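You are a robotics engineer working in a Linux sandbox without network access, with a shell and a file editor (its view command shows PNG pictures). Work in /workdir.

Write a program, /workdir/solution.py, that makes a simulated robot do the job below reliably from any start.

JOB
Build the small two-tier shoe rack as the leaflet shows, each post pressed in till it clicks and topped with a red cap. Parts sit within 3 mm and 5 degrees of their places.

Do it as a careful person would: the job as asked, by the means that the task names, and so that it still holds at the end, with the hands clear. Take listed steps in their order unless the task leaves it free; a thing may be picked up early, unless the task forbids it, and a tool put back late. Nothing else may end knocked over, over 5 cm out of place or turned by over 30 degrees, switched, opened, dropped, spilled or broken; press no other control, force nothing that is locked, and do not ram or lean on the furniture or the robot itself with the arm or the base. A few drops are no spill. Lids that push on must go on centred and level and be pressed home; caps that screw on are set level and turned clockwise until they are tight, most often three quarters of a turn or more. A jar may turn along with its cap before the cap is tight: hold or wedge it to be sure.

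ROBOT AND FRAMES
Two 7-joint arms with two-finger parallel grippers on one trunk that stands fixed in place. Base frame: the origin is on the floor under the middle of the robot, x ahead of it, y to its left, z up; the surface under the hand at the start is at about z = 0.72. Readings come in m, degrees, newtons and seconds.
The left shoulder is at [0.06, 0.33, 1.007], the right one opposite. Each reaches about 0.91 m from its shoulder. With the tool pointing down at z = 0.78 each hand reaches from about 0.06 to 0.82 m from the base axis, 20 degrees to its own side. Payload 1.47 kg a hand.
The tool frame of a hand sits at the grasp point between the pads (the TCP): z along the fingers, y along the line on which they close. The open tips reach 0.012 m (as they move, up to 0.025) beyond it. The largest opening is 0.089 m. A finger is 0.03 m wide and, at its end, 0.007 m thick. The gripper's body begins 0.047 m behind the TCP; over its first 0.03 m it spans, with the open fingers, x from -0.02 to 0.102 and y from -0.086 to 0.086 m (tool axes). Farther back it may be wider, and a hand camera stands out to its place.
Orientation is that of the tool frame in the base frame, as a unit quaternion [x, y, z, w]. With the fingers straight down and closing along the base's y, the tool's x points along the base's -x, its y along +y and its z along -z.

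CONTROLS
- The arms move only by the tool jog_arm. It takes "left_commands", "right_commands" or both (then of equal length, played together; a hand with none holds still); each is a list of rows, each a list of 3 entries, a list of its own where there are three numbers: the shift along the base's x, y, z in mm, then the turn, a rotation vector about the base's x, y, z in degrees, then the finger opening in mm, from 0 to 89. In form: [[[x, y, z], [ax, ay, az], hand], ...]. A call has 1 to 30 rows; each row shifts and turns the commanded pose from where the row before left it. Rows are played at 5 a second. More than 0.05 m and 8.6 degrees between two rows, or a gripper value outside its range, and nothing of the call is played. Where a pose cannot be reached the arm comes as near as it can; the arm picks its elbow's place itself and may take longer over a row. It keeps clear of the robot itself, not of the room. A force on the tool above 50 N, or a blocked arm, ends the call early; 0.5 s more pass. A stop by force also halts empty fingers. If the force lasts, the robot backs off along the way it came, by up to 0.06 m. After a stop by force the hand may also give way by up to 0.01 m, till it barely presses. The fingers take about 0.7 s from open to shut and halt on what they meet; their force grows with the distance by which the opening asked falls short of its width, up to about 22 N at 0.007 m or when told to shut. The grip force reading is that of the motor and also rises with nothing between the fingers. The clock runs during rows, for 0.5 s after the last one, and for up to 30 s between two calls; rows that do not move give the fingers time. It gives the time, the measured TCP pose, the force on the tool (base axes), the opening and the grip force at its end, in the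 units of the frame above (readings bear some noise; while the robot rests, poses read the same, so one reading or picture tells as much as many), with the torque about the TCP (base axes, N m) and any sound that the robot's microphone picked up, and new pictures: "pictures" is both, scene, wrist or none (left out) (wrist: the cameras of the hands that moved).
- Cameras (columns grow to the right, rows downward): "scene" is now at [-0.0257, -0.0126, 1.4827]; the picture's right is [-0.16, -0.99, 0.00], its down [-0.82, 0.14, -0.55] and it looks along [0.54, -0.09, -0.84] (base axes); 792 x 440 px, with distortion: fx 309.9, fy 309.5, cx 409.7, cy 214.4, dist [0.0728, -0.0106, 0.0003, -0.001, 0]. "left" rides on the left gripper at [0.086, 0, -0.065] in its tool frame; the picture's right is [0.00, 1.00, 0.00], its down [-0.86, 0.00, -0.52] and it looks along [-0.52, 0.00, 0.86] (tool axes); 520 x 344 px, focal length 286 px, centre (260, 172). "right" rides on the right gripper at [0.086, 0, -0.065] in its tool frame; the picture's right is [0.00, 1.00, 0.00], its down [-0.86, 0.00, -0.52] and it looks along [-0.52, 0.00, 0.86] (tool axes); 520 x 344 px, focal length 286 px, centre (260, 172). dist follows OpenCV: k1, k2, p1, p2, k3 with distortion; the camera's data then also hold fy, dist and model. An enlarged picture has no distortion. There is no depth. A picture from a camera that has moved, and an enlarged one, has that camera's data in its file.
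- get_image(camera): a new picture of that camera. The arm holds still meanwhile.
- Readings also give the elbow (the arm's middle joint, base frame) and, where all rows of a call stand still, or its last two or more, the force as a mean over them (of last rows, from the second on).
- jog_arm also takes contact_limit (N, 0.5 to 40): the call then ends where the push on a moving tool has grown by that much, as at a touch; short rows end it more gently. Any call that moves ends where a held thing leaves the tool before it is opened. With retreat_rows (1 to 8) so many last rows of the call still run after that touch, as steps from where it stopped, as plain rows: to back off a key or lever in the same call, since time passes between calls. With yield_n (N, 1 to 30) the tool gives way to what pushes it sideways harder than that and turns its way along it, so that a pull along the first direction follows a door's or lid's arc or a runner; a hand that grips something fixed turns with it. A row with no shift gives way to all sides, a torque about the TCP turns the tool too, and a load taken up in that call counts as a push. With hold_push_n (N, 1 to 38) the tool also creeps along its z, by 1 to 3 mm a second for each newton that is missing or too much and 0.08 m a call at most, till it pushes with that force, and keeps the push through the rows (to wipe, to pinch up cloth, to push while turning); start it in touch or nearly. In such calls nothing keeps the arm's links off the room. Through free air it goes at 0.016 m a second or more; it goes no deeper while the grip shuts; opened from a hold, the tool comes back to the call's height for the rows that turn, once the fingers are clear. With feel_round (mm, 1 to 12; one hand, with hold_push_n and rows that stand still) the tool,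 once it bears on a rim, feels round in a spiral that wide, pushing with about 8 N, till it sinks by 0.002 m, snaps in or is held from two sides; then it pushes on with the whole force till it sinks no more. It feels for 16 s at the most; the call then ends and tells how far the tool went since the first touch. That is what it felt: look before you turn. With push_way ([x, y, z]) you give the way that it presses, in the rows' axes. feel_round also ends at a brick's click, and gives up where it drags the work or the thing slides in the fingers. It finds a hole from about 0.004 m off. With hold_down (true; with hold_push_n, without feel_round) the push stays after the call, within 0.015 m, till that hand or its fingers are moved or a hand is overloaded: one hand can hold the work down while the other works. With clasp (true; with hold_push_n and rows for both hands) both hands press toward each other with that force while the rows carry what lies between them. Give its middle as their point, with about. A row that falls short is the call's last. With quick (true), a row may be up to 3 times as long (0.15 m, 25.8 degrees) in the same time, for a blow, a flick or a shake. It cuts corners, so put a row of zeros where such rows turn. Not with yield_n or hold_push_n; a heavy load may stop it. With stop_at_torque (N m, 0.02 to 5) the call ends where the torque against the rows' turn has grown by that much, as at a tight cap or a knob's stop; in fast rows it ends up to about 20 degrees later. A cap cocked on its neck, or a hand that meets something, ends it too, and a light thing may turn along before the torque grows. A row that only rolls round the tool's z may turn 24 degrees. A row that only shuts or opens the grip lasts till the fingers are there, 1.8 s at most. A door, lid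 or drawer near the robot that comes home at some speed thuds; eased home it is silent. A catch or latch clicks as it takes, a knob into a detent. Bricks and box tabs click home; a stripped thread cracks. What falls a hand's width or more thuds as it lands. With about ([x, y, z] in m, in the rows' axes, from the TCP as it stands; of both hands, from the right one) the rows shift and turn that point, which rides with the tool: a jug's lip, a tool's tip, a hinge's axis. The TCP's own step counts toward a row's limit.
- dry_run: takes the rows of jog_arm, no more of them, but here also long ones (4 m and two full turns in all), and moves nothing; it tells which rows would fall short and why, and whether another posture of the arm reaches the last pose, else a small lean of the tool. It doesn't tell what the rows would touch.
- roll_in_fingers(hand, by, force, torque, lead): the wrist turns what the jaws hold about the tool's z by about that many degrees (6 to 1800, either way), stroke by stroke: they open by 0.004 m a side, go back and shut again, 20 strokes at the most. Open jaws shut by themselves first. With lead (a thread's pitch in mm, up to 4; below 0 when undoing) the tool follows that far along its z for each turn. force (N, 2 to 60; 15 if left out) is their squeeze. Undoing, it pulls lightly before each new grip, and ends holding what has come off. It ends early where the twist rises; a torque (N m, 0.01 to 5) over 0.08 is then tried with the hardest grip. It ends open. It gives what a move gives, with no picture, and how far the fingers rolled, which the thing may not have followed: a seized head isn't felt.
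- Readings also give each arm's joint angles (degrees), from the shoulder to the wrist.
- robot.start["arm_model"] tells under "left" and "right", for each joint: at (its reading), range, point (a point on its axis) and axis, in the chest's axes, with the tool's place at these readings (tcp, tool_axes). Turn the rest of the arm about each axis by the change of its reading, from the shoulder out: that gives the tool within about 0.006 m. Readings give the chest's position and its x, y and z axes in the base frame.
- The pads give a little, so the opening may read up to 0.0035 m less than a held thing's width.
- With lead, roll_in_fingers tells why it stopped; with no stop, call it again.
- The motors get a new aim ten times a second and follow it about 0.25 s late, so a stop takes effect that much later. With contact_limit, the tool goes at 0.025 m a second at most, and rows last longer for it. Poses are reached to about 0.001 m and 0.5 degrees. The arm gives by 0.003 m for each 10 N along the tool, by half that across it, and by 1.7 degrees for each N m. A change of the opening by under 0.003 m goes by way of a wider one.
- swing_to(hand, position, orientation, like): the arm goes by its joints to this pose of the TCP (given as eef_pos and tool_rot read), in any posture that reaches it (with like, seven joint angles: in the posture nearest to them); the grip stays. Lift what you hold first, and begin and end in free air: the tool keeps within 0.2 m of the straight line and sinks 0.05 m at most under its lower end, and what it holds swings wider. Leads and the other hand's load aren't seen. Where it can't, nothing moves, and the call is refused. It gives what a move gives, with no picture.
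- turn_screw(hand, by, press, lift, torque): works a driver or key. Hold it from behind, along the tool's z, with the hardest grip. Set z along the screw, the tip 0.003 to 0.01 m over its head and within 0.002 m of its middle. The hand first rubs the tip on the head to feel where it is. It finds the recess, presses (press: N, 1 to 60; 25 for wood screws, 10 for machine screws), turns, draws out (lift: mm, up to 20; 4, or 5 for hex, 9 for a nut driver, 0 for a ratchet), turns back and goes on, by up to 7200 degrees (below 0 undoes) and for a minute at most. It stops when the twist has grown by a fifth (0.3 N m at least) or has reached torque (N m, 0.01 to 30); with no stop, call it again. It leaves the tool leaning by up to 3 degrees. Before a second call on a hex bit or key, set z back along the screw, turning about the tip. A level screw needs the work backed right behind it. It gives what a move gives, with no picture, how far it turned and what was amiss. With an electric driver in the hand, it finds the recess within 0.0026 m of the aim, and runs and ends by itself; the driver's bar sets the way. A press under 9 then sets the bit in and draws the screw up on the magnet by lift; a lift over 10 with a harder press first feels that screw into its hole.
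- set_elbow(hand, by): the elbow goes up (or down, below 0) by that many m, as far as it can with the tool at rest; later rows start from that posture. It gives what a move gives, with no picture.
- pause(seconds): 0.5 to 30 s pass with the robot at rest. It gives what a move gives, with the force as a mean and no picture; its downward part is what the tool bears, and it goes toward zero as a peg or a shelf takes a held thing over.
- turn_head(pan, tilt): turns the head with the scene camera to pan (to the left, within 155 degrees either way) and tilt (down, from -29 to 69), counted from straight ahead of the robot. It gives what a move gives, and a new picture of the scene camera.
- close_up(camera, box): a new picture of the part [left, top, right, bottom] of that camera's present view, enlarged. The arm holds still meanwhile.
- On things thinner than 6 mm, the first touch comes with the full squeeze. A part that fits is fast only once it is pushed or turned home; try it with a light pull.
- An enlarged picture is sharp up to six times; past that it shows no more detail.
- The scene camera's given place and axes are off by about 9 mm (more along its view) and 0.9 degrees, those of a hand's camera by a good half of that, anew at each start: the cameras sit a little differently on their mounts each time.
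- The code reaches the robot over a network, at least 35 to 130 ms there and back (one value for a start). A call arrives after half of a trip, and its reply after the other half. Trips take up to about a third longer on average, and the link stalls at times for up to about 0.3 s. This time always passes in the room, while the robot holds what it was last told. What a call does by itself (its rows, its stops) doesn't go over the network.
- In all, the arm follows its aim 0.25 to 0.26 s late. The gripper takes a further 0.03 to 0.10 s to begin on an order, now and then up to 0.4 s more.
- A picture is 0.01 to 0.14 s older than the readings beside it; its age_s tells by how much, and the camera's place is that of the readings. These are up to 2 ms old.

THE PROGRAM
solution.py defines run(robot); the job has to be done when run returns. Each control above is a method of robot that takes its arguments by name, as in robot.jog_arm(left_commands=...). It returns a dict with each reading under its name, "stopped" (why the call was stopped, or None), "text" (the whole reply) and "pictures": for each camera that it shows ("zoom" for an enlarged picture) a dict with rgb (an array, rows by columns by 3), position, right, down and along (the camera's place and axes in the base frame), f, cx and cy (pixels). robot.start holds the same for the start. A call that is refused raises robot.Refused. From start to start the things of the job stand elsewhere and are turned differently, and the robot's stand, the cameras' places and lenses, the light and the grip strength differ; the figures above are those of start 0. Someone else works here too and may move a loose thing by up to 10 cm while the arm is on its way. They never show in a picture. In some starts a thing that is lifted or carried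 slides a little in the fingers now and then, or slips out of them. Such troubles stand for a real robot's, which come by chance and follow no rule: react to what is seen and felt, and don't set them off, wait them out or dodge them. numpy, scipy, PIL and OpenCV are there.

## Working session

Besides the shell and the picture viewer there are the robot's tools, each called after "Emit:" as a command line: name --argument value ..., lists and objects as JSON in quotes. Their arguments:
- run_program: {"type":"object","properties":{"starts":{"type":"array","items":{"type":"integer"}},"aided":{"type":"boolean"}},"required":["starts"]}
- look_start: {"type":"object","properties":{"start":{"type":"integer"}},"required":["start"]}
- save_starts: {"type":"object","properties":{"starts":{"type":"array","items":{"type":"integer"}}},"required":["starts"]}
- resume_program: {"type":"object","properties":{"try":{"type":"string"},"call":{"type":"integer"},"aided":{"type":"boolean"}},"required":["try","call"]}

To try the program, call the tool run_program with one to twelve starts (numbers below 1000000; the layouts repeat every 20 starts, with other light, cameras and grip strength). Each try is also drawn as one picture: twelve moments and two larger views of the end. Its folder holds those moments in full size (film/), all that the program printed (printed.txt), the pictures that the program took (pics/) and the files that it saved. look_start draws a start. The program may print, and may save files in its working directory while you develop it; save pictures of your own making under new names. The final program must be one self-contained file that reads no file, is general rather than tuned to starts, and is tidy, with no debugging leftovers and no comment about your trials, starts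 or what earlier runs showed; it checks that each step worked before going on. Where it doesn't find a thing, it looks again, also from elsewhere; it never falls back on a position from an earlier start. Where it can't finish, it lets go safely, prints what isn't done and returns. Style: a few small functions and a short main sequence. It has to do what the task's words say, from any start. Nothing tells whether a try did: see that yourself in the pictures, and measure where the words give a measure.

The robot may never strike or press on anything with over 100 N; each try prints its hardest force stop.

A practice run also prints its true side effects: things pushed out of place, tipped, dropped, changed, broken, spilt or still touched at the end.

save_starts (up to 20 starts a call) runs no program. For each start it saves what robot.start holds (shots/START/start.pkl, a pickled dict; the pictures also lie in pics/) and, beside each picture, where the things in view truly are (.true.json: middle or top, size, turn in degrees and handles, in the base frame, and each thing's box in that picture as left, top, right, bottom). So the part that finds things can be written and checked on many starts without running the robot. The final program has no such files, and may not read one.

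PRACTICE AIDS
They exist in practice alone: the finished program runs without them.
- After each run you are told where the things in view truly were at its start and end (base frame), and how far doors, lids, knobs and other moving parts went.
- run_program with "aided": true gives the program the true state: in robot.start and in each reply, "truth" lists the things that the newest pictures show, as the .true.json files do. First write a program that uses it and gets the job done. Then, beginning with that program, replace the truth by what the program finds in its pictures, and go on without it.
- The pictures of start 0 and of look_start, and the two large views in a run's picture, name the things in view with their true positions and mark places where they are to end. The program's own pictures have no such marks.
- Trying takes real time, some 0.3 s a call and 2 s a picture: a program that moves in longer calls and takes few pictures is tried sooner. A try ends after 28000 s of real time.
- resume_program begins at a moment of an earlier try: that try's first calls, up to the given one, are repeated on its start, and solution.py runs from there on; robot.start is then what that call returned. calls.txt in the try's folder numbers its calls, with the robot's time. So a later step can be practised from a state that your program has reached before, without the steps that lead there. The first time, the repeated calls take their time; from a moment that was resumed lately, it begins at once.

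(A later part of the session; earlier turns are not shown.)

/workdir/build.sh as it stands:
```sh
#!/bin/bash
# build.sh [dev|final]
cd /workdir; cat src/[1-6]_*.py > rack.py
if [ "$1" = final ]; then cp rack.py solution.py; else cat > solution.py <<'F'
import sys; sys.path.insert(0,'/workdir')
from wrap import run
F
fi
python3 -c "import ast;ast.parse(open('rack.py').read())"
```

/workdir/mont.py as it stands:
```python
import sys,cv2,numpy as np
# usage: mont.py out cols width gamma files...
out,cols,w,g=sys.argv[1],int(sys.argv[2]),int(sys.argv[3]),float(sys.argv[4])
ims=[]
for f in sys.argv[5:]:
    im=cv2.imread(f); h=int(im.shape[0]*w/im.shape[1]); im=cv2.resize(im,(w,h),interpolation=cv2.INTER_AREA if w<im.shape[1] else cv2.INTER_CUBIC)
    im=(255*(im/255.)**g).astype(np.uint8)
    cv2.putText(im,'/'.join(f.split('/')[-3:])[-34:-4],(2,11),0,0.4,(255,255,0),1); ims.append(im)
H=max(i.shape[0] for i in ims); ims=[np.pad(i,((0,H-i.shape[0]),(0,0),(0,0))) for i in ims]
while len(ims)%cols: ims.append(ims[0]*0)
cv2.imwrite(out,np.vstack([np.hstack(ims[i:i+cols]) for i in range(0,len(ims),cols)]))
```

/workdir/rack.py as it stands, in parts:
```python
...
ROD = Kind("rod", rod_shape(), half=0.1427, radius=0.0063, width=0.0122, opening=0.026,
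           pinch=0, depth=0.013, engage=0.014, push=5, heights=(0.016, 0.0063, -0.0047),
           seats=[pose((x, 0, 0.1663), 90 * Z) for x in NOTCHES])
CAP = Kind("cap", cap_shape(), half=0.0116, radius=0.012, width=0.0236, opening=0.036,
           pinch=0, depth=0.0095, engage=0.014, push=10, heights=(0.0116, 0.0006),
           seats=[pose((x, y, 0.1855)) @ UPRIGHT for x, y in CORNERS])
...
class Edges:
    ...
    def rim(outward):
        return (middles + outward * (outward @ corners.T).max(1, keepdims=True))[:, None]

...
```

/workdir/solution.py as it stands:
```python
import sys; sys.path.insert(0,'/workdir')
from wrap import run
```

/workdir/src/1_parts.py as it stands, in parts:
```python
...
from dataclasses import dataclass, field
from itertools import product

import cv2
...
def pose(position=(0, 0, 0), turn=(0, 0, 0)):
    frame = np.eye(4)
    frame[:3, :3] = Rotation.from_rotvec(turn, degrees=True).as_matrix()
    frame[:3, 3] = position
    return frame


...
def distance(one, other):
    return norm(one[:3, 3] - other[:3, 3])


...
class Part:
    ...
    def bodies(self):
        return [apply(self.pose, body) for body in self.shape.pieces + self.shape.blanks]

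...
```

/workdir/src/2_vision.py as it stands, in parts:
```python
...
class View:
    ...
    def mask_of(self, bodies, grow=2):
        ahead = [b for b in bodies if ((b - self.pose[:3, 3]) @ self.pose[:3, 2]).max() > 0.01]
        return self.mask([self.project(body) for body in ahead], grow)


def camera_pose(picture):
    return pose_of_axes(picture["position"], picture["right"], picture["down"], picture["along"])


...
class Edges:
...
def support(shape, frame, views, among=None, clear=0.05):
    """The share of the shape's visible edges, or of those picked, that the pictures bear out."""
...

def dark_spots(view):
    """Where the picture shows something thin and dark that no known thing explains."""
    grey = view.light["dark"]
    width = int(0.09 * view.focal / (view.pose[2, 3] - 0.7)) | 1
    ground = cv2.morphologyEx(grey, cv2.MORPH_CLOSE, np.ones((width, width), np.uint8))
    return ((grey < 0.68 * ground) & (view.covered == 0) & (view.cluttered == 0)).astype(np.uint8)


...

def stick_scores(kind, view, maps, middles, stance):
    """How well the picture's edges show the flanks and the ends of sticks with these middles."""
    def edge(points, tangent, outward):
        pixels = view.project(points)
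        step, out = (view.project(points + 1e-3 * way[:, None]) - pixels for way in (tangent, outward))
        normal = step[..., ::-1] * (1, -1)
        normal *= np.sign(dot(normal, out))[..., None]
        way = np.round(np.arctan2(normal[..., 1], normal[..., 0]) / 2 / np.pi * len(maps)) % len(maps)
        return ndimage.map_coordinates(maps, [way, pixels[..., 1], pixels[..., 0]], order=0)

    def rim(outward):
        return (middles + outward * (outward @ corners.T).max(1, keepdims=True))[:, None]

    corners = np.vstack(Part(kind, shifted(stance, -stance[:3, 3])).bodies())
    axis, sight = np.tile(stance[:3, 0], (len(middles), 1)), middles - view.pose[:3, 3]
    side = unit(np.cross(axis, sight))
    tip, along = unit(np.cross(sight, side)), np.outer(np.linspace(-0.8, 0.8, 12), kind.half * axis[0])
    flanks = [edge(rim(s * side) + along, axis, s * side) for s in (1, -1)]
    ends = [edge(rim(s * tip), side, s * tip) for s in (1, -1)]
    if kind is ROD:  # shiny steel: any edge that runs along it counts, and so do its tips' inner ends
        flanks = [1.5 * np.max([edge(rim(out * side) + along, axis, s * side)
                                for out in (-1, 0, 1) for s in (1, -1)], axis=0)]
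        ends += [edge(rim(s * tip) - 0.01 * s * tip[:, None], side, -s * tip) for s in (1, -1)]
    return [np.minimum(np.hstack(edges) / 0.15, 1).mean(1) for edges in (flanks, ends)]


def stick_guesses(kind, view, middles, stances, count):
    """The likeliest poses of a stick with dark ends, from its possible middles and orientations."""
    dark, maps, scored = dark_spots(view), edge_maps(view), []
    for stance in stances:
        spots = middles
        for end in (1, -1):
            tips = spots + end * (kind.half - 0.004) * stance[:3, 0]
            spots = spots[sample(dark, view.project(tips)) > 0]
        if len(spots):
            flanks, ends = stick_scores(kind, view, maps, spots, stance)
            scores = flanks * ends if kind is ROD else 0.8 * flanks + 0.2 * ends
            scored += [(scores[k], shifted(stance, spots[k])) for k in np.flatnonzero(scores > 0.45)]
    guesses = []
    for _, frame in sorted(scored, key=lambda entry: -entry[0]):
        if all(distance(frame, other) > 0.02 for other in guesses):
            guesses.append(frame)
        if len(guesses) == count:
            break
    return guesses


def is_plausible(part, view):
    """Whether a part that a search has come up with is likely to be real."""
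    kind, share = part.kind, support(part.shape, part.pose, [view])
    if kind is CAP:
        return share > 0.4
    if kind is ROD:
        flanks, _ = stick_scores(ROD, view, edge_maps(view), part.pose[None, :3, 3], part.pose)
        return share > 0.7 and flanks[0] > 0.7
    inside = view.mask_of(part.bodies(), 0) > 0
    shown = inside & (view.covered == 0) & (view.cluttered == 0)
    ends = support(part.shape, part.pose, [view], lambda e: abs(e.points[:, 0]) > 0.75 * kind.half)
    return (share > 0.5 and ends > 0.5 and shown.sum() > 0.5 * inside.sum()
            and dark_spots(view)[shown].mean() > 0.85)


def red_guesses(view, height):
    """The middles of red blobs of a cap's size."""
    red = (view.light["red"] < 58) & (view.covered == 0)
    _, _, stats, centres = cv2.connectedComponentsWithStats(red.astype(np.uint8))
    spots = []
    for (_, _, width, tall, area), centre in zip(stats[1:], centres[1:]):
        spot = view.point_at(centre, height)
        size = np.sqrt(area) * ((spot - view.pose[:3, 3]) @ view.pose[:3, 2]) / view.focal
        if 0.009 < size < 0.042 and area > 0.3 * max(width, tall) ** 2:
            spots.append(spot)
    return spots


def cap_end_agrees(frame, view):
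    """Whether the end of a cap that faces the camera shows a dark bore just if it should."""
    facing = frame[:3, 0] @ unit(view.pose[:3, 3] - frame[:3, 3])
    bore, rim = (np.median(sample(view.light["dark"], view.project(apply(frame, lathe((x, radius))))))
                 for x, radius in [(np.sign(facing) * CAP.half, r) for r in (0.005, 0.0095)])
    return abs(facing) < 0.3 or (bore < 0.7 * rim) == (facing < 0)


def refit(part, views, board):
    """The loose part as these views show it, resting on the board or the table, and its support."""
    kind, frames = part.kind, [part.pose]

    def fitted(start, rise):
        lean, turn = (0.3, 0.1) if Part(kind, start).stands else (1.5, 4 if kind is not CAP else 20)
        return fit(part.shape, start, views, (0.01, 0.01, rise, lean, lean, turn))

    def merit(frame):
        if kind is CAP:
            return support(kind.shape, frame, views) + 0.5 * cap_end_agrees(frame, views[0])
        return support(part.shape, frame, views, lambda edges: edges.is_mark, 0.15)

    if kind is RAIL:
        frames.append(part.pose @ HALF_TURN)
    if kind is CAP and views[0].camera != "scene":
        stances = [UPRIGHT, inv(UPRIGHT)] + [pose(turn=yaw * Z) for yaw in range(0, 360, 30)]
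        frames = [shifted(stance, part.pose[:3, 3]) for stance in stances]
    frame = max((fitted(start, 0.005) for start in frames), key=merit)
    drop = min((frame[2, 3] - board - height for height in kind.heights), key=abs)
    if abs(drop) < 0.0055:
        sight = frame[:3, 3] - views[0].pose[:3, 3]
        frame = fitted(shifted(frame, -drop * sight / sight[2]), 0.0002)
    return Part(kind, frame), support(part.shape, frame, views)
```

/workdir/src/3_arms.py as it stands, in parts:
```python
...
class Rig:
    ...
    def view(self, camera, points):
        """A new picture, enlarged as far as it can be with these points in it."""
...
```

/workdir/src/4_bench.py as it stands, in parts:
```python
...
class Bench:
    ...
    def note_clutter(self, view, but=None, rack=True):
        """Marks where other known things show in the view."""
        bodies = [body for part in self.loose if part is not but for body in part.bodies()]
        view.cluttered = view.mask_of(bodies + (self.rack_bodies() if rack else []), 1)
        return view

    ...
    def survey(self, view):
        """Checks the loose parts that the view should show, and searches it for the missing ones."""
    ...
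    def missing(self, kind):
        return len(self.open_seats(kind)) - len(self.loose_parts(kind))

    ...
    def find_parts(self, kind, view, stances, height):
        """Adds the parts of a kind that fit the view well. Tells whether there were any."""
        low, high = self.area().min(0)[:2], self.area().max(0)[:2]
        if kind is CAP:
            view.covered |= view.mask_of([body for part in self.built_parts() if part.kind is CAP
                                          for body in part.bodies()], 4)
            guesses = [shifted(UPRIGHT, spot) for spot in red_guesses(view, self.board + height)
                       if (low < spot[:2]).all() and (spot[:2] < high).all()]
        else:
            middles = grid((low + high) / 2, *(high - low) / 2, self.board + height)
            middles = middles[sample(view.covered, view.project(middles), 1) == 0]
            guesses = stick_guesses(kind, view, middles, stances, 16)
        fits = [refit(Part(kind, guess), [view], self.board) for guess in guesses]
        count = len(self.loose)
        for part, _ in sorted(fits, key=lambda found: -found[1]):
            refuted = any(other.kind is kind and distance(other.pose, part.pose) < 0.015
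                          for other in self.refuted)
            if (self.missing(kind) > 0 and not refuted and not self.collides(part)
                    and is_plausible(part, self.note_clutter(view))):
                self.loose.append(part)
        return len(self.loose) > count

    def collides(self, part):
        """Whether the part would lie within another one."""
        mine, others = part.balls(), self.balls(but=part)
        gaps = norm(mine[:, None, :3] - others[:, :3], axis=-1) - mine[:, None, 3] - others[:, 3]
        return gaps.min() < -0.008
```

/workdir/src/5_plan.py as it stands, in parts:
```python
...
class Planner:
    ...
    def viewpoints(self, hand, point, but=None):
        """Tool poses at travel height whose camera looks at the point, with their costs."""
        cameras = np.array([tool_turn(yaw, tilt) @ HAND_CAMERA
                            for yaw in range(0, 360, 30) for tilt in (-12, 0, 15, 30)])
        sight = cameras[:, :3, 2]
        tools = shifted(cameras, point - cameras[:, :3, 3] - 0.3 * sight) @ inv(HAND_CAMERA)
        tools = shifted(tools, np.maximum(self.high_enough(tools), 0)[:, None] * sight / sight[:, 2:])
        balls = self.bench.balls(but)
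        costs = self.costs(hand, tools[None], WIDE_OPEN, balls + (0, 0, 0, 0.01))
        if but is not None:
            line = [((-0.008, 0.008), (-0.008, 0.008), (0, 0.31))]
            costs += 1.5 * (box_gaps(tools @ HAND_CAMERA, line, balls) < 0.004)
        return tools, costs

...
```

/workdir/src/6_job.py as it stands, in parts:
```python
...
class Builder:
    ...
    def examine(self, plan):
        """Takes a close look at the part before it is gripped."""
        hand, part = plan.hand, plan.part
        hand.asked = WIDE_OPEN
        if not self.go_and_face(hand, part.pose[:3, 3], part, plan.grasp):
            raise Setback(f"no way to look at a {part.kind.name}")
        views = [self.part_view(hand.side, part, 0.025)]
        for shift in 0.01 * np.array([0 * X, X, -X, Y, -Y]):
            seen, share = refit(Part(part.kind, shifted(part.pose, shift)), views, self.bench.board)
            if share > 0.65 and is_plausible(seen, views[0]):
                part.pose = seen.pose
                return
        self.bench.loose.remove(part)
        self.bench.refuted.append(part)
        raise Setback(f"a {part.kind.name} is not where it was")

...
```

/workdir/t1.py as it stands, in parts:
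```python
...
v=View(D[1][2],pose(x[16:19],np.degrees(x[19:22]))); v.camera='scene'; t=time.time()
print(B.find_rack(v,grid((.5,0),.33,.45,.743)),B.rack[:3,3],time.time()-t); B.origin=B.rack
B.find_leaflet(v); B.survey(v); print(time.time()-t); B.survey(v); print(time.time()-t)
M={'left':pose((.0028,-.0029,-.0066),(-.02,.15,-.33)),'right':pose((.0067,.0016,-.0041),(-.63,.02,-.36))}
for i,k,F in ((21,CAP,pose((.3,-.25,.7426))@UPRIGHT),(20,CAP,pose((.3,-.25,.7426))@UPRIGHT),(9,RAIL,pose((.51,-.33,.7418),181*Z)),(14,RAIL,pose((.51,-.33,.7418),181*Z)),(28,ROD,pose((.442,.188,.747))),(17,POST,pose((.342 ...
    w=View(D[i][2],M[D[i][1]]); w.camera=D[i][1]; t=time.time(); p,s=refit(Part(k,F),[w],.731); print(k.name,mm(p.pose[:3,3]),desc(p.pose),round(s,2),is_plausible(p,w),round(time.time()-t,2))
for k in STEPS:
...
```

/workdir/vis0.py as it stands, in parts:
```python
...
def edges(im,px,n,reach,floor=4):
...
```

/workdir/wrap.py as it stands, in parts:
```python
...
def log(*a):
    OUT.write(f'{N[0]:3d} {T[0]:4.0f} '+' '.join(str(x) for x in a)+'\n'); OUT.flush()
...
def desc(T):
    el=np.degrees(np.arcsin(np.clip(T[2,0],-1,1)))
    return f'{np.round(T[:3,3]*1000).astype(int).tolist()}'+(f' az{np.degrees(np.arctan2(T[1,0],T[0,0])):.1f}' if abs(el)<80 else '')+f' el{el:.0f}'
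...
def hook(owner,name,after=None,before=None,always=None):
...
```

```bash
cd /workdir && cat > ed.py <<'E'
def sub(p,*pairs):
    p='/workdir/'+p; s=open(p).read()
    for a,b in pairs:
        assert a in s,(p,a); s=s.replace(a,b)
    open(p,'w').write(s)
def cut(p,a,b,new):
    p='/workdir/'+p; s=open(p).read(); i=s.index(a); j=s.index(b,i) if b else len(s); open(p,'w').write(s[:i]+new+s[j:])
P1,P2,P3,P4,P5,P6=['src/'+n+'.py' for n in '1_parts 2_vision 3_arms 4_bench 5_plan 6_job'.split()]
E
python3 - <<'E'
from ed import *
cut(P2,"    flanks = [edge(rim(s * side)","def stick_guesses",'''    def mean(steepness):
        return np.minimum(np.hstack(steepness) / 0.15, 1).mean(1)

    ends = [edge(rim(s * tip), side, s * tip) for s in (1, -1)]
    if kind is not ROD:
        return mean([edge(rim(s * side) + along, axis, s * side) for s in (1, -1)]), mean(ends)
    # On shiny steel any two edges count that run all along it, and so do the tips' inner ends.
    lines = [mean([1.5 * edge(rim(out * side) + along, axis, s * side)])
             for out in (-1, 0, 1) for s in (1, -1)]
    ends += [edge(rim(s * tip) - 0.01 * s * tip[:, None], side, -s * tip) for s in (1, -1)]
    return np.sort(lines, axis=0)[-2:].mean(0), mean(ends)


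''')
cut(P2,"def is_plausible","def red_guesses",'''def belief(part, view):
    """How sure it is that a part fitted to a view is real; over 0.5 it is taken to be."""
    kind, share = part.kind, support(part.shape, part.pose, [view])
    if kind is CAP:
        return share + 0.1
    if kind is ROD:
        return share * stick_scores(ROD, view, view.edge_maps, part.pose[None, :3, 3], part.pose)[0][0]
    inside = view.mask_of(part.bodies(), 0) > 0
    shown = inside & (view.covered == 0) & (view.cluttered == 0)
    if shown.sum() <= 0.5 * inside.sum() or view.darkness[shown].mean() < 0.35:
        return 0
    return min(share, support(part.shape, part.pose, [view],
                              lambda edges: abs(edges.points[:, 0]) > 0.75 * kind.half))


''')
cut(P2,"def dark_spots","def stick_scores","")
sub(P2,('''

def camera_pose''','''
    @cached_property
    def darkness(self):
        """How much darker each spot is than the ground around it, from 0 to 1."""
        width = int(0.09 * self.focal / (self.pose[2, 3] - 0.7)) | 1
        grey = self.light["dark"] + 1
        return 1 - grey / cv2.morphologyEx(grey, cv2.MORPH_CLOSE, np.ones((width, width), np.uint8))

    @cached_property
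    def edge_maps(self):
        """For each of 16 directions, how steeply the picture turns lighter that way near by."""
        down, right = np.gradient(np.log(self.light["dark"] + 15))
        steep, angle = np.hypot(down, right), np.arctan2(down, right)
        width = 2 * round(0.0025 * self.focal / (self.pose[2, 3] - 0.65)) + 1
        return np.array([cv2.dilate(steep * (np.cos(angle - way) > 0.94), np.ones((width, width)))
                         for way in np.arange(16) * np.pi / 8])


def camera_pose'''),
("def stick_scores(kind, view, maps, middles","def stick_scores(kind, view, middles"),
("/ 2 / np.pi * len(maps)) % len(maps)","* 8 / np.pi) % 16"),("map_coordinates(maps,","map_coordinates(view.edge_maps,"),
("stick_scores(ROD, view, view.edge_maps,","stick_scores(ROD, view,"),("stick_scores(kind, view, maps,","stick_scores(kind, view,"),
("    dark, maps, scored = dark_spots(view), edge_maps(view), []\n","    dark = np.uint8((view.darkness > 0.3) & (view.covered == 0) & (view.cluttered == 0))\n    scored = []\n"),
('''            return support(kind.shape, frame, views) + 0.5 * cap_end_agrees(frame, views[0])
''','''            return (support(kind.shape, frame, views) + 0.5 * cap_end_agrees(frame, views[0])
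                    + 0.03 * frame[2, 0])
'''),
("    kind, frames = part.kind, [part.pose]\n","    kind, frames, near = part.kind, [part.pose], views[0].camera != \"scene\"\n"),
('''kind is CAP and views[0].camera != "scene":''','''kind is CAP and near:'''),
("fitted(start, 0.005) for","fitted(start, 0.005 if near else 0.0002) for"))
sub(P1,("from itertools import product\n","from functools import cached_property\nfrom itertools import product\n"))
cut(P4,"        fits = [refit(","        return len(self.loose) > count",'''        parts = [refit(Part(kind, guess), [view], self.board)[0] for guess in guesses]
        count = len(self.loose)
        for part in sorted(parts, key=lambda part: -belief(part, view)):
            refuted = any(other.kind is kind and distance(other.pose, part.pose) < 0.015
                          for other in self.refuted)
            if (self.missing(kind) > 0 and not refuted and not self.collides(part)
                    and belief(part, self.note_clutter(view)) > 0.5):
                self.loose.append(part)
''')
sub(P6,("is_plausible(seen, views[0])","belief(seen, views[0]) > 0.5"))
sub(P5,('''            costs += 1.5 * (box_gaps''','''            costs += (but.kind is CAP) * np.degrees(np.arccos(-sight[:, 2])) / 25
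            costs += 1.5 * (box_gaps'''))
sub('t1.py',("is_plausible(p,w)","round(belief(p,w),2),round(w.darkness[w.mask_of(p.bodies(),0)>0].mean(),2)"),("B.survey(v); print(time.time()-t); B.survey(v);","hook(rack,'belief',lambda r,p,v:r>.3 and print('   ',p.kind.name,desc(p.pose),round(r,2),round(v.darkness[v.mask_of(p.bodies(),0)>0].mean(),2))); B.survey(v);"))
E
./build.sh dev; python3 t1.py | awk '!s[$0]++' | head -60
```

```text
True [ 0.4626144 -0.0306261  0.731    ] 2.578317642211914
    post [542, -372, 813] el89 0.96 0.72
    post [403, -373, 813] el89 0.92 0.73
    post [472, -373, 813] el89 0.96 0.73
    post [333, -374, 813] el89 0.58 0.73
    post [321, -360, 813] el89 0.35 0.68
    post [456, -360, 814] el90 0.32 0.7
    post [443, -411, 814] el90 0.32 0.54
    post [432, -342, 813] el90 0.44 0.68
    rail [506, -331, 742] az2.0 el-1 0.8 0.72
    rail [465, -476, 742] az-3.2 el2 0.38 0.54
    rail [449, -335, 742] az4.2 el1 0.38 0.6
    rail [376, -469, 742] az-5.5 el-1 0.49 0.63
    rail [463, -335, 742] az2.9 el-2 0.49 0.64
    rail [377, -341, 742] az3.6 el-4 0.36 0.41
    rail [203, -152, 742] az90.8 el1 0.39 0.63
    rail [204, -239, 742] az90.1 el-1 0.43 0.63
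    rod [426, 330, 747] az0.7 el-2 0.91 0.31
    rod [426, 282, 747] az0.6 el-2 0.89 0.3
    rod [427, 183, 747] az0.4 el-1 0.83 0.29
    rod [427, 232, 747] az0.5 el-2 0.84 0.29
    rod [477, 100, 747] az-0.1 el-1 0.53 0.58
    rod [353, 290, 747] az0.4 el3 0.57 0.2
    rod [691, -592, 747] az7.9 el-1 0.44 0.27
    rod [350, 328, 747] az177.7 el-1 0.34 0.27
    rod [347, 240, 747] az1.9 el-4 0.31 0.21
    cap [305, -110, 743] el90 1.1 0.48
    cap [293, 105, 743] el90 1.1 0.46
    cap [290, -249, 743] el90 1.1 0.51
    cap [266, -34, 743] el90 1.1 0.52
  0    0 survey scene +post[542,-372] +post[472,-373] +post[403,-373] +post[333,-374] +rail[506,-331]2 +rod[426,330] +rod[426,282] +rod[427,232] +rod[427,183] +cap[305,-110] +cap[293,105] +cap[290,-249] +cap[266,-34] missing [0, 1, 0, 0]
7.622323513031006
cap [298.3, -248.9, 742.6] [298, -249, 743] el90 0.99 1.09 0.57 0.19
cap [298.3, -249.3, 742.5] [298, -249, 743] el90 1.0 1.1 0.55 0.07
rail [514.1, -332.4, 741.8] [514, -332, 742] az2.3 el-0 0.88 0.88 0.4 0.04
rail [515.0, -332.5, 741.8] [515, -333, 742] az1.6 el-1 0.69 0.69 0.71 0.04
rod [440.5, 185.7, 747.1] [440, 186, 747] az0.1 el-0 0.82 0.79 0.3 0.06
post [340.2, -374.9, 813.5] [340, -375, 813] el90 0.84 0.84 0.75 0.02
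post 0 right 1.21 [472, -373, 813] el89 yaw180 tilt-0 
post 1 right 0.94 [333, -374, 813] el89 yaw165 tilt-0 
post 2 right 0.60 [542, -372, 813] el89 yaw180 tilt-0 
post 3 right 0.49 [403, -373, 813] el89 yaw180 tilt-0 
rail 0 right 1.17 [506, -331, 742] az2.0 el-1 yaw182 tilt-0 
  0    0 SETBACK no rail was found that can be takenTraceback (most recent call last):
  File "/workdir/t1.py", line 16, in <module>
    p,stop=b.choose(k,s,B.loose_parts(k)); B.loose.remove(p.part); B.built.append((k,s)); print(LAST['choice'])
           ~~~~~~~~^^^^^^^^^^^^^^^^^^^^^^
  File "/workdir/wrap.py", line 58, in g
    try: r=f(*a,**k)
           ~^^^^^^^^
  File "/workdir/rack.py", line 1331, in choose
    raise Setback(f"no {kind.name} was found that can be taken")
rack.Setback: no rail was found that can be taken
```

```bash
cd /workdir && python3 - <<'E'
from ed import *
sub(P2,("        return share * stick_scores(ROD, view, part.pose[None, :3, 3], part.pose)[0][0]","        return share * stick_scores(ROD, view, part.pose[None, :3, 3], part.pose)[0][0] - 0.1"),("mean() < 0.35","mean() < 0.25"))
E
./build.sh dev
```

```text
(no output)
```

Emit:
run_program --starts '[0,9,1]' --aided true

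```text
start 0: the program ran to its end; ended at 450 s after 318 calls; force stops 0; side effects: none; picture: runs/009_start0/film.png
truly, at the start (base frame, m): notched rail middle [0.382, -0.469, 0.742], turned 85.0 degrees; notched rail middle [0.514, -0.332, 0.742], turned 92.0 degrees; steel rod middle [0.44, 0.186, 0.747], turned 0.0 degrees; steel rod middle [0.44, 0.236, 0.747], turned 0.0 degrees; steel rod middle [0.44, 0.286, 0.747], turned 0.0 degrees; steel rod middle [0.44, 0.336, 0.747], turned 0.0 degrees; red end cap middle [0.275, -0.033, 0.742], turned -86.0 degrees; red end cap middle [0.304, 0.107, 0.742], turned -153.0 degrees; red end cap middle [0.314, -0.11, 0.742], turned -21.0 degrees; red end cap middle [0.298, -0.249, 0.742], turned -161.0 degrees; round post middle [0.34, -0.375, 0.813], turned -90.0 degrees; round post middle [0.41, -0.375, 0.813], turned -90.0 degrees; round post middle [0.48, -0.375, 0.813], turned -90.0 degrees; round post middle [0.55, -0.375, 0.813], turned -90.0 degrees; lower tier middle [0.47, -0.03, 0.752], turned -90.0 degrees; shoe rack work board middle [0.44, -0.03, 0.734], turned -90.0 degrees
truly, at the end (base frame, m): notched rail middle [0.382, -0.469, 0.742], turned 85.0 degrees; notched rail middle [0.514, -0.332, 0.742], turned 92.0 degrees; steel rod middle [0.44, 0.186, 0.747], turned 0.0 degrees; steel rod middle [0.44, 0.236, 0.747], turned 0.0 degrees; steel rod middle [0.44, 0.286, 0.747], turned 0.0 degrees; steel rod middle [0.44, 0.336, 0.747], turned 0.0 degrees; red end cap middle [0.275, -0.033, 0.742], turned -86.0 degrees; red end cap middle [0.304, 0.107, 0.742], turned -153.0 degrees; red end cap middle [0.314, -0.11, 0.742], turned -21.0 degrees; red end cap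 middle [0.298, -0.249, 0.742], turned -161.0 degrees; round post middle [0.365, 0.11, 0.838], turned -62.0 degrees; round post middle [0.364, -0.17, 0.838], turned -30.0 degrees; round post middle [0.575, 0.11, 0.838], turned -45.0 degrees; round post middle [0.574, -0.17, 0.838], turned -29.0 degrees
Trying again: the fingers met something beside a rail.
Trying again: the fingers met something beside a rail.
Trying again: the fingers met something beside a rail.
Trying again: the fingers met something beside a rail.
Trying again: the fingers met something beside a rail.
Trying again: the fingers met something beside a rail.
Trying again: the fingers met something beside a rail.
Trying again: the fingers met something beside a rail.
Trying again: the fingers met something beside a rail.
Trying again: the fingers met something beside a rail.
Trying again: the fingers met something beside a rail.
Stopped: the fingers met something beside a rail.
Not fitted: 2 rail(s), 4 rod(s), 4 cap(s)

start 9: the program ran to its end; ended at 209 s after 76 calls; force stops 0; side effects: none; picture: runs/009_start9/film.png
truly, at the start (base frame, m): notched rail middle [0.736, -0.228, 0.742], turned 92.0 degrees; notched rail middle [0.733, -0.28, 0.742], turned 87.0 degrees; steel rod middle [0.59, 0.236, 0.747], turned 0.0 degrees; steel rod middle [0.59, 0.286, 0.747], turned 0.0 degrees; steel rod middle [0.59, 0.336, 0.747], turned 0.0 degrees; steel rod middle [0.59, 0.386, 0.747], turned 0.0 degrees; red end cap middle [0.445, -0.153, 0.742], turned -52.0 degrees; red end cap middle [0.459, -0.066, 0.742], turned 162.0 degrees; red end cap middle [0.453, 0.099, 0.742], turned 89.0 degrees; red end cap middle [0.436, 0.197, 0.742], turned 155.0 degrees; round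 post middle [0.49, -0.325, 0.813], turned -90.0 degrees; round post middle [0.56, -0.325, 0.813], turned -90.0 degrees; round post middle [0.63, -0.325, 0.813], turned -90.0 degrees; round post middle [0.7, -0.325, 0.813], turned -90.0 degrees; lower tier middle [0.62, 0.02, 0.752], turned -90.0 degrees; shoe rack work board middle [0.59, 0.02, 0.734], turned -90.0 degrees
truly, at the end (base frame, m): notched rail middle [0.736, -0.228, 0.742], turned 92.0 degrees; notched rail middle [0.733, -0.28, 0.742], turned 87.0 degrees; steel rod middle [0.59, 0.236, 0.747], turned 0.0 degrees; steel rod middle [0.59, 0.286, 0.747], turned 0.0 degrees; steel rod middle [0.59, 0.336, 0.747], turned 0.0 degrees; steel rod middle [0.59, 0.386, 0.747], turned 0.0 degrees; red end cap middle [0.445, -0.153, 0.742], turned -52.0 degrees; red end cap middle [0.459, -0.066, 0.742], turned 162.0 degrees; red end cap middle [0.453, 0.099, 0.742], turned 89.0 degrees; red end cap middle [0.436, 0.197, 0.742], turned 155.0 degrees; round post middle [0.49, -0.325, 0.813], turned -90.0 degrees; round post middle [0.56, -0.325, 0.813], turned -90.0 degrees; round post middle [0.63, -0.325, 0.813], turned -90.0 degrees; round post middle [0.7, -0.325, 0.813], turned -90.0 degrees
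Trying again: a post is not where it was.
Trying again: no post was found that can be taken.
Trying again: no post was found that can be taken.
Trying again: no post was found that can be taken.
Trying again: no post was found that can be taken.
Trying again: no post was found that can be taken.
Trying again: no post was found that can be taken.
Trying again: no post was found that can be taken.
Trying again: no post was found that can be taken.
Trying again: no post was found that can be taken.
Trying again: no post was found that can be taken.
Stopped: no post was found that can be taken.
Not fitted: 4 post(s), 2 rail(s), 4 rod(s), 4 cap(s)

start 1: the program ran to its end; ended at 366 s after 224 calls; force stops 0; side effects: none; picture: runs/009_start1/film.png
truly, at the start (base frame, m): notched rail middle [0.396, -0.093, 0.742], turned 81.0 degrees; notched rail middle [0.46, -0.155, 0.742], turned 90.0 degrees; steel rod middle [0.44, 0.336, 0.747], turned 0.0 degrees; steel rod middle [0.44, 0.386, 0.747], turned 0.0 degrees; steel rod middle [0.44, 0.436, 0.747], turned 0.0 degrees; steel rod middle [0.44, 0.486, 0.747], turned 0.0 degrees; red end cap middle [0.292, 0.244, 0.742], turned 38.0 degrees; red end cap middle [0.29, 0.303, 0.742], turned -3.0 degrees; red end cap middle [0.291, 0.101, 0.742], turned 103.0 degrees; red end cap middle [0.387, -0.278, 0.742], turned 56.0 degrees; round post middle [0.34, -0.225, 0.813], turned -90.0 degrees; round post middle [0.41, -0.225, 0.813], turned -90.0 degrees; round post middle [0.48, -0.225, 0.813], turned -90.0 degrees; round post middle [0.55, -0.225, 0.813], turned -90.0 degrees; lower tier middle [0.47, 0.12, 0.752], turned -90.0 degrees; yellow duster middle [0.585, -0.448, 0.74],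 its own corners [[0.63, -0.352, 0.73], [0.6, -0.438, 0.72], [0.557, -0.54, 0.729], [0.576, -0.558, 0.747]], 19% lying open
truly, at the end (base frame, m): notched rail middle [0.396, -0.093, 0.742], turned 81.0 degrees; notched rail middle [0.46, -0.155, 0.742], turned 90.0 degrees; steel rod middle [0.44, 0.336, 0.747], turned 0.0 degrees; steel rod middle [0.44, 0.386, 0.747], turned 0.0 degrees; steel rod middle [0.44, 0.436, 0.747], turned 0.0 degrees; steel rod middle [0.44, 0.486, 0.747], turned 0.0 degrees; red end cap middle [0.292, 0.244, 0.742], turned 38.0 degrees; red end cap middle [0.29, 0.303, 0.742], turned -3.0 degrees; red end cap middle [0.291, 0.101, 0.742], turned 103.0 degrees; red end cap middle [0.387, -0.278, 0.742], turned 56.0 degrees; round post middle [0.365, 0.259, 0.838], turned -60.0 degrees; round post middle [0.575, 0.259, 0.838], turned -59.0 degrees; round post middle [0.365, -0.021, 0.838], turned -104.0 degrees; round post middle [0.575, -0.021, 0.838], turned -105.0 degrees
Trying again: a post does not sit in its place.
Trying again: a post is not where it was.
Trying again: no post was found that can be taken.
Trying again: no post was found that can be taken.
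Trying again: no post was found that can be taken.
Trying again: a post is not where it was.
Trying again: a post is not where it was.
Trying again: a post is not where it was.
Trying again: no post was found that can be taken.
Trying again: no post was found that can be taken.
Trying again: no post was found that can be taken.
Stopped: no post was found that can be taken.
Not fitted: 1 post(s), 2 rail(s), 4 rod(s), 4 cap(s)
```

```bash
cd /workdir; sed -n 1,32p runs/009_start0/log.txt | cut -c1-200; tail -1 runs/009_start0/log.txt; echo; sed -n 1,14p runs/009_start9/log.txt | cut -c1-250; echo; sed -n 1,26p runs/009_start1/log.txt | cut -c1-200; tail -1 runs/009_start1/log.txt
```

```text
 31   52   cal 0.86 [469.9, -30.2, 730.7] [470, -30, 731] az0.1 el-0 err[-0.1, -0.2, -0.3] {'l': [2.5, -2.8, -6.0], 'r': [6.0, 1.7, -3.6], 's': [-3.4, -7.6, 5.3]}
 37   64 survey scene +post[481,-375] +post[551,-375] +post[411,-375] +post[341,-376] +rail[515,-332]2 +rail[619,-11]90 +cap[314,-111] +cap[304,106] +cap[298,-250] +cap[275,-34] missing [0, 0, 4, 0]
 38   64 survey scene +rod[439,336] +rod[439,286] +rod[440,236] +rod[440,186] missing [0, 0, 0, 0]
 40   72 PICK post 0 right 1.46 [480, -375, 813] el90 yaw180 tilt-0  look 0.94 err[0.0, 0.2, 0.2]
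 50   85   picked 0.0147 J[-26,-9,19,126,4,63,-9]
 53   88   held 0.98 0.88 slid [-0.2, -0.7, 0.8] 0.3 err[0.2, -0.5, -1.1] yaw225 tilt0 J[15,42,38,64,-25,81,4]
 64  104     short right [-0.5, -0.5, -4.8] 0.3 J[27,52,34,46,-26,88,4]
 67  105   set True [0.2, -0.6, -0.8] F[-1.7, -0.3, 8.1] conf 0.93 [0.0, -0.0, 0.1] err[0.1, -0.2, -0.7] rack [0.3, -0.2]
 69  111 PICK post 1 right 0.93 [340, -375, 813] el90 yaw165 tilt-0  look 0.94 err[0.5, -0.2, 0.4]
 79  124   picked 0.0149 J[-27,-40,15,149,10,69,-4]
 82  127   held 0.94 0.91 slid [0.3, 0.2, 1.3] 0.2 err[0.8, -0.3, -0.4] yaw195 tilt-0 J[-13,13,69,110,-13,66,47]
 96  144   set True [0.3, 0.6, 0.0] F[1.2, -3.8, 10.1] conf 0.81 [0.1, 0.0, -0.1] err[0.3, 0.0, -0.6] rack [0.7, 0.4]
 98  148 PICK post 2 right 0.59 [551, -375, 814] el90 yaw180 tilt-0  look 0.97 err[0.5, -0.2, 0.5]
108  161   picked 0.0147 J[-49,6,46,111,-5,65,-1]
111  163   held 0.95 0.96 slid [0.2, -0.1, -0.7] -0.2 err[1.0, 0.8, 1.2] yaw240 tilt1 J[-25,27,58,94,-24,71,-22]
125  181   set True [-1.2, 0.1, 0.7] F[-0.7, -1.6, 9.0] conf 0.93 [0.0, 0.0, 0.1] err[0.2, -0.3, -0.3] rack [-0.7, -0.2]
127  184 PICK post 3 right 0.48 [411, -375, 814] el90 yaw180 tilt-0  look 0.97 err[0.6, -0.1, 0.6]
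137  197   picked 0.0148 J[-50,-29,38,138,19,67,-24]
140  200   held 0.95 0.92 slid [-0.9, 0.0, 0.8] 0.1 err[-0.3, 0.3, -0.7] yaw240 tilt0 J[-23,-32,50,135,26,69,-48]
154  217   set True [0.3, 0.3, -0.6] F[-1.1, -1.7, 9.5] conf 0.94 [-0.0, -0.0, -0.1] err[0.4, 0.2, -0.4] rack [-0.6, 0.4]
158  222 survey scene missing [0, 0, 0, 0]
159  222 survey scene missing [0, 0, 0, 0]
161  227 PICK rail 0 right 1.11 [514, -332, 742] az2.2 el0 yaw182 tilt-0  look 0.85 err[0.1, -0.2, -0.1] y92
168  237     touch 765.9 4
170  240 SETBACK the fingers met something beside a rail
173  243 survey scene missing [0, 0, 0, 0]
174  243 survey scene missing [0, 0, 0, 0]
176  247 PICK rail 0 right 1.11 [514, -332, 742] az2.2 el0 yaw182 tilt-0  look 0.85 err[0.1, -0.2, -0.1] y92
180  255     touch 765.6 4
182  258 SETBACK the fingers met something beside a rail
185  261 survey scene missing [0, 0, 0, 0]
186  261 survey scene missing [0, 0, 0, 0]
318  450 END real 334 cpu 20

 31   58   cal 0.86 [620.0, 20.3, 730.7] [620, 20, 731] az0.1 el-0 err[0.0, 0.3, -0.3] {'l': [0.8, -1.0, 1.1], 'r': [3.9, 3.2, -7.6], 's': [4.4, -1.8, -6.1]}
 35   70   leaflet [800, -56, 720] az1.0 el-28 0.62
 37   70 survey scene +post[491,-325] +post[701,-325] +post[561,-325] +post[631,-325] +rail[734,-280]-3 +cap[460,-66] +cap[453,99] +cap[446,-153] missing [0, 1, 4, 1]
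 38   70 survey scene +rod[589,387] +rod[589,337] +cap[436,197] +rod[597,240] missing [0, 1, 1, 0]
 40   86 SETBACK a post is not where it was
 40   86    post 0 left 2.41 [491, -325, 813] el90 yaw120 tilt24  look 0.42 err[0.7, 0.1, 0.1]
 43   92 survey scene missing [1, 1, 1, 0]
 44   92 survey scene missing [1, 1, 1, 0]
 46  103 survey right +rail[449,-206]108 -cap[443,-152] missing [1, 0, 1, 1]
 48  106 survey right +post[704,-245] missing [0, 0, 1, 1]
 48  106 SETBACK no post was found that can be taken
 51  114 survey scene +cap[446,-153] -rail[453,-206]108 missing [0, 1, 1, 0]
 52  114 survey scene missing [0, 1, 1, 0]
 52  114 SETBACK no post was found that can be taken

 31   57   cal 0.86 [470.1, 120.4, 730.3] [470, 120, 730] az0.2 el-0 err[0.1, 0.4, -0.7] {'l': [0.7, -0.4, -7.5], 'r': [-0.8, -6.2, 4.1], 's': [-1.7, 4.4, 17.6]}
 37   68 survey scene +post[552,-224] +post[482,-225] +post[412,-225] +post[342,-225] +rail[397,-93]-9 +rail[462,-155]0 +cap[292,244] +cap[292,101] +cap[389,-278] missing [0, 0, 4, 1]
 38   68 survey scene +rod[439,437] +rod[439,337] +cap[290,303] +rod[445,392] missing [0, 0, 1, 0]
 40   80 PICK post 0 left 1.10 [410, -225, 813] el90 yaw135 tilt-0  look 0.91 err[0.0, 0.1, -0.2]
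 50   93   picked 0.0151 J[-95,-51,125,58,39,87,-3]
 53   96   held 0.97 0.63 slid [-0.3, -0.6, 0.0] 0.2 err[-0.0, 0.3, -0.9] yaw165 tilt-0 J[-105,-30,105,101,30,73,-23]
 67  112   set True [0.3, 0.0, 0.0] F[-2.9, 2.5, 8.3] conf 0.91 [-0.0, -0.0, 0.0] err[-0.3, 0.5, -1.3] rack [0.0, -0.2]
 69  117 PICK post 1 left 0.97 [340, -225, 813] el90 yaw120 tilt-0  look 0.92 err[0.2, 0.3, -0.3]
 79  130   picked 0.0151 J[-81,-43,123,73,36,82,-16]
 82  133   held 0.95 0.89 slid [0.2, -0.2, 0.0] -0.0 err[-0.1, 0.4, -0.4] yaw150 tilt0 J[-23,-37,38,143,24,70,-30]
 96  149   set True [0.6, -0.3, 0.2] F[-1.6, 3.3, 8.9] conf 0.83 [-0.0, 0.0, 0.3] err[0.0, 0.2, -1.3] rack [0.5, 0.2]
 99  157 PICK post 2 right 0.61 [550, -224, 813] el90 yaw195 tilt-0  look 0.98 err[0.1, 0.7, -0.4]
109  169   picked 0.0148 J[-22,7,36,109,-5,65,1]
112  171   held 0.97 0.81 slid [-0.4, -1.2, -0.5] -0.2 err[0.9, -0.1, -0.3] yaw180 tilt0 J[11,37,36,72,-22,78,46]
126  188   set True [0.5, 0.4, 0.7] F[-3.5, -1.7, 8.6] conf 0.89 [0.2, -0.0, -0.0] err[-0.2, 1.0, -1.3] rack [-0.1, 0.0]
128  190 PICK post 3 right 0.57 [480, -224, 813] el90 yaw195 tilt-0  look 0.98 err[0.1, 0.7, -0.2]
138  202   picked 0.0147 J[-26,-9,39,124,6,63,-6]
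141  205   held 0.97 0.90 slid [0.3, 0.1, 0.5] 0.2 err[0.0, 0.3, -0.5] yaw180 tilt0 J[-19,0,68,117,0,62,49]
155  221 SETBACK a post does not sit in its place
155  221   set True [-0.5, -0.1, -0.1] F[0.1, -1.5, 8.5] conf 0.69 [0.7, 0.0, -4.2] err[0.4, 0.6, -1.3] rack [-0.1, -0.4]
158  226 survey scene missing [1, 0, 1, 0]
159  226 survey scene +post[440,479] missing [0, 0, 1, 0]
161  235 SETBACK a post is not where it was
161  235    post 3 left 6.34 [440, 479, 742] az0.0 el-2 yaw0 tilt36  look 0.33 err[74.9, 220.3, -96.2]
164  239 survey scene +post[746,-425] missing [0, 0, 1, 0]
165  239 survey scene missing [0, 0, 1, 0]
224  362 END real 336 cpu 68
```

```bash
cd /workdir/runs && python3 ../mont.py ../m.png 3 530 1 009_start9/dbg_040_look0.jpg 009_start9/dbg_046_survey0.jpg 009_start9/dbg_048_survey0.jpg 009_start9/dbg_037_survey0.jpg 009_start9/dbg_038_survey0.jpg 009_start1/dbg_038_survey0.jpg 009_start1/dbg_155_conf0.jpg 009_start1/dbg_155_conf1.jpg 009_start0/dbg_037_survey0.jpg
```

```text
(no output)
```

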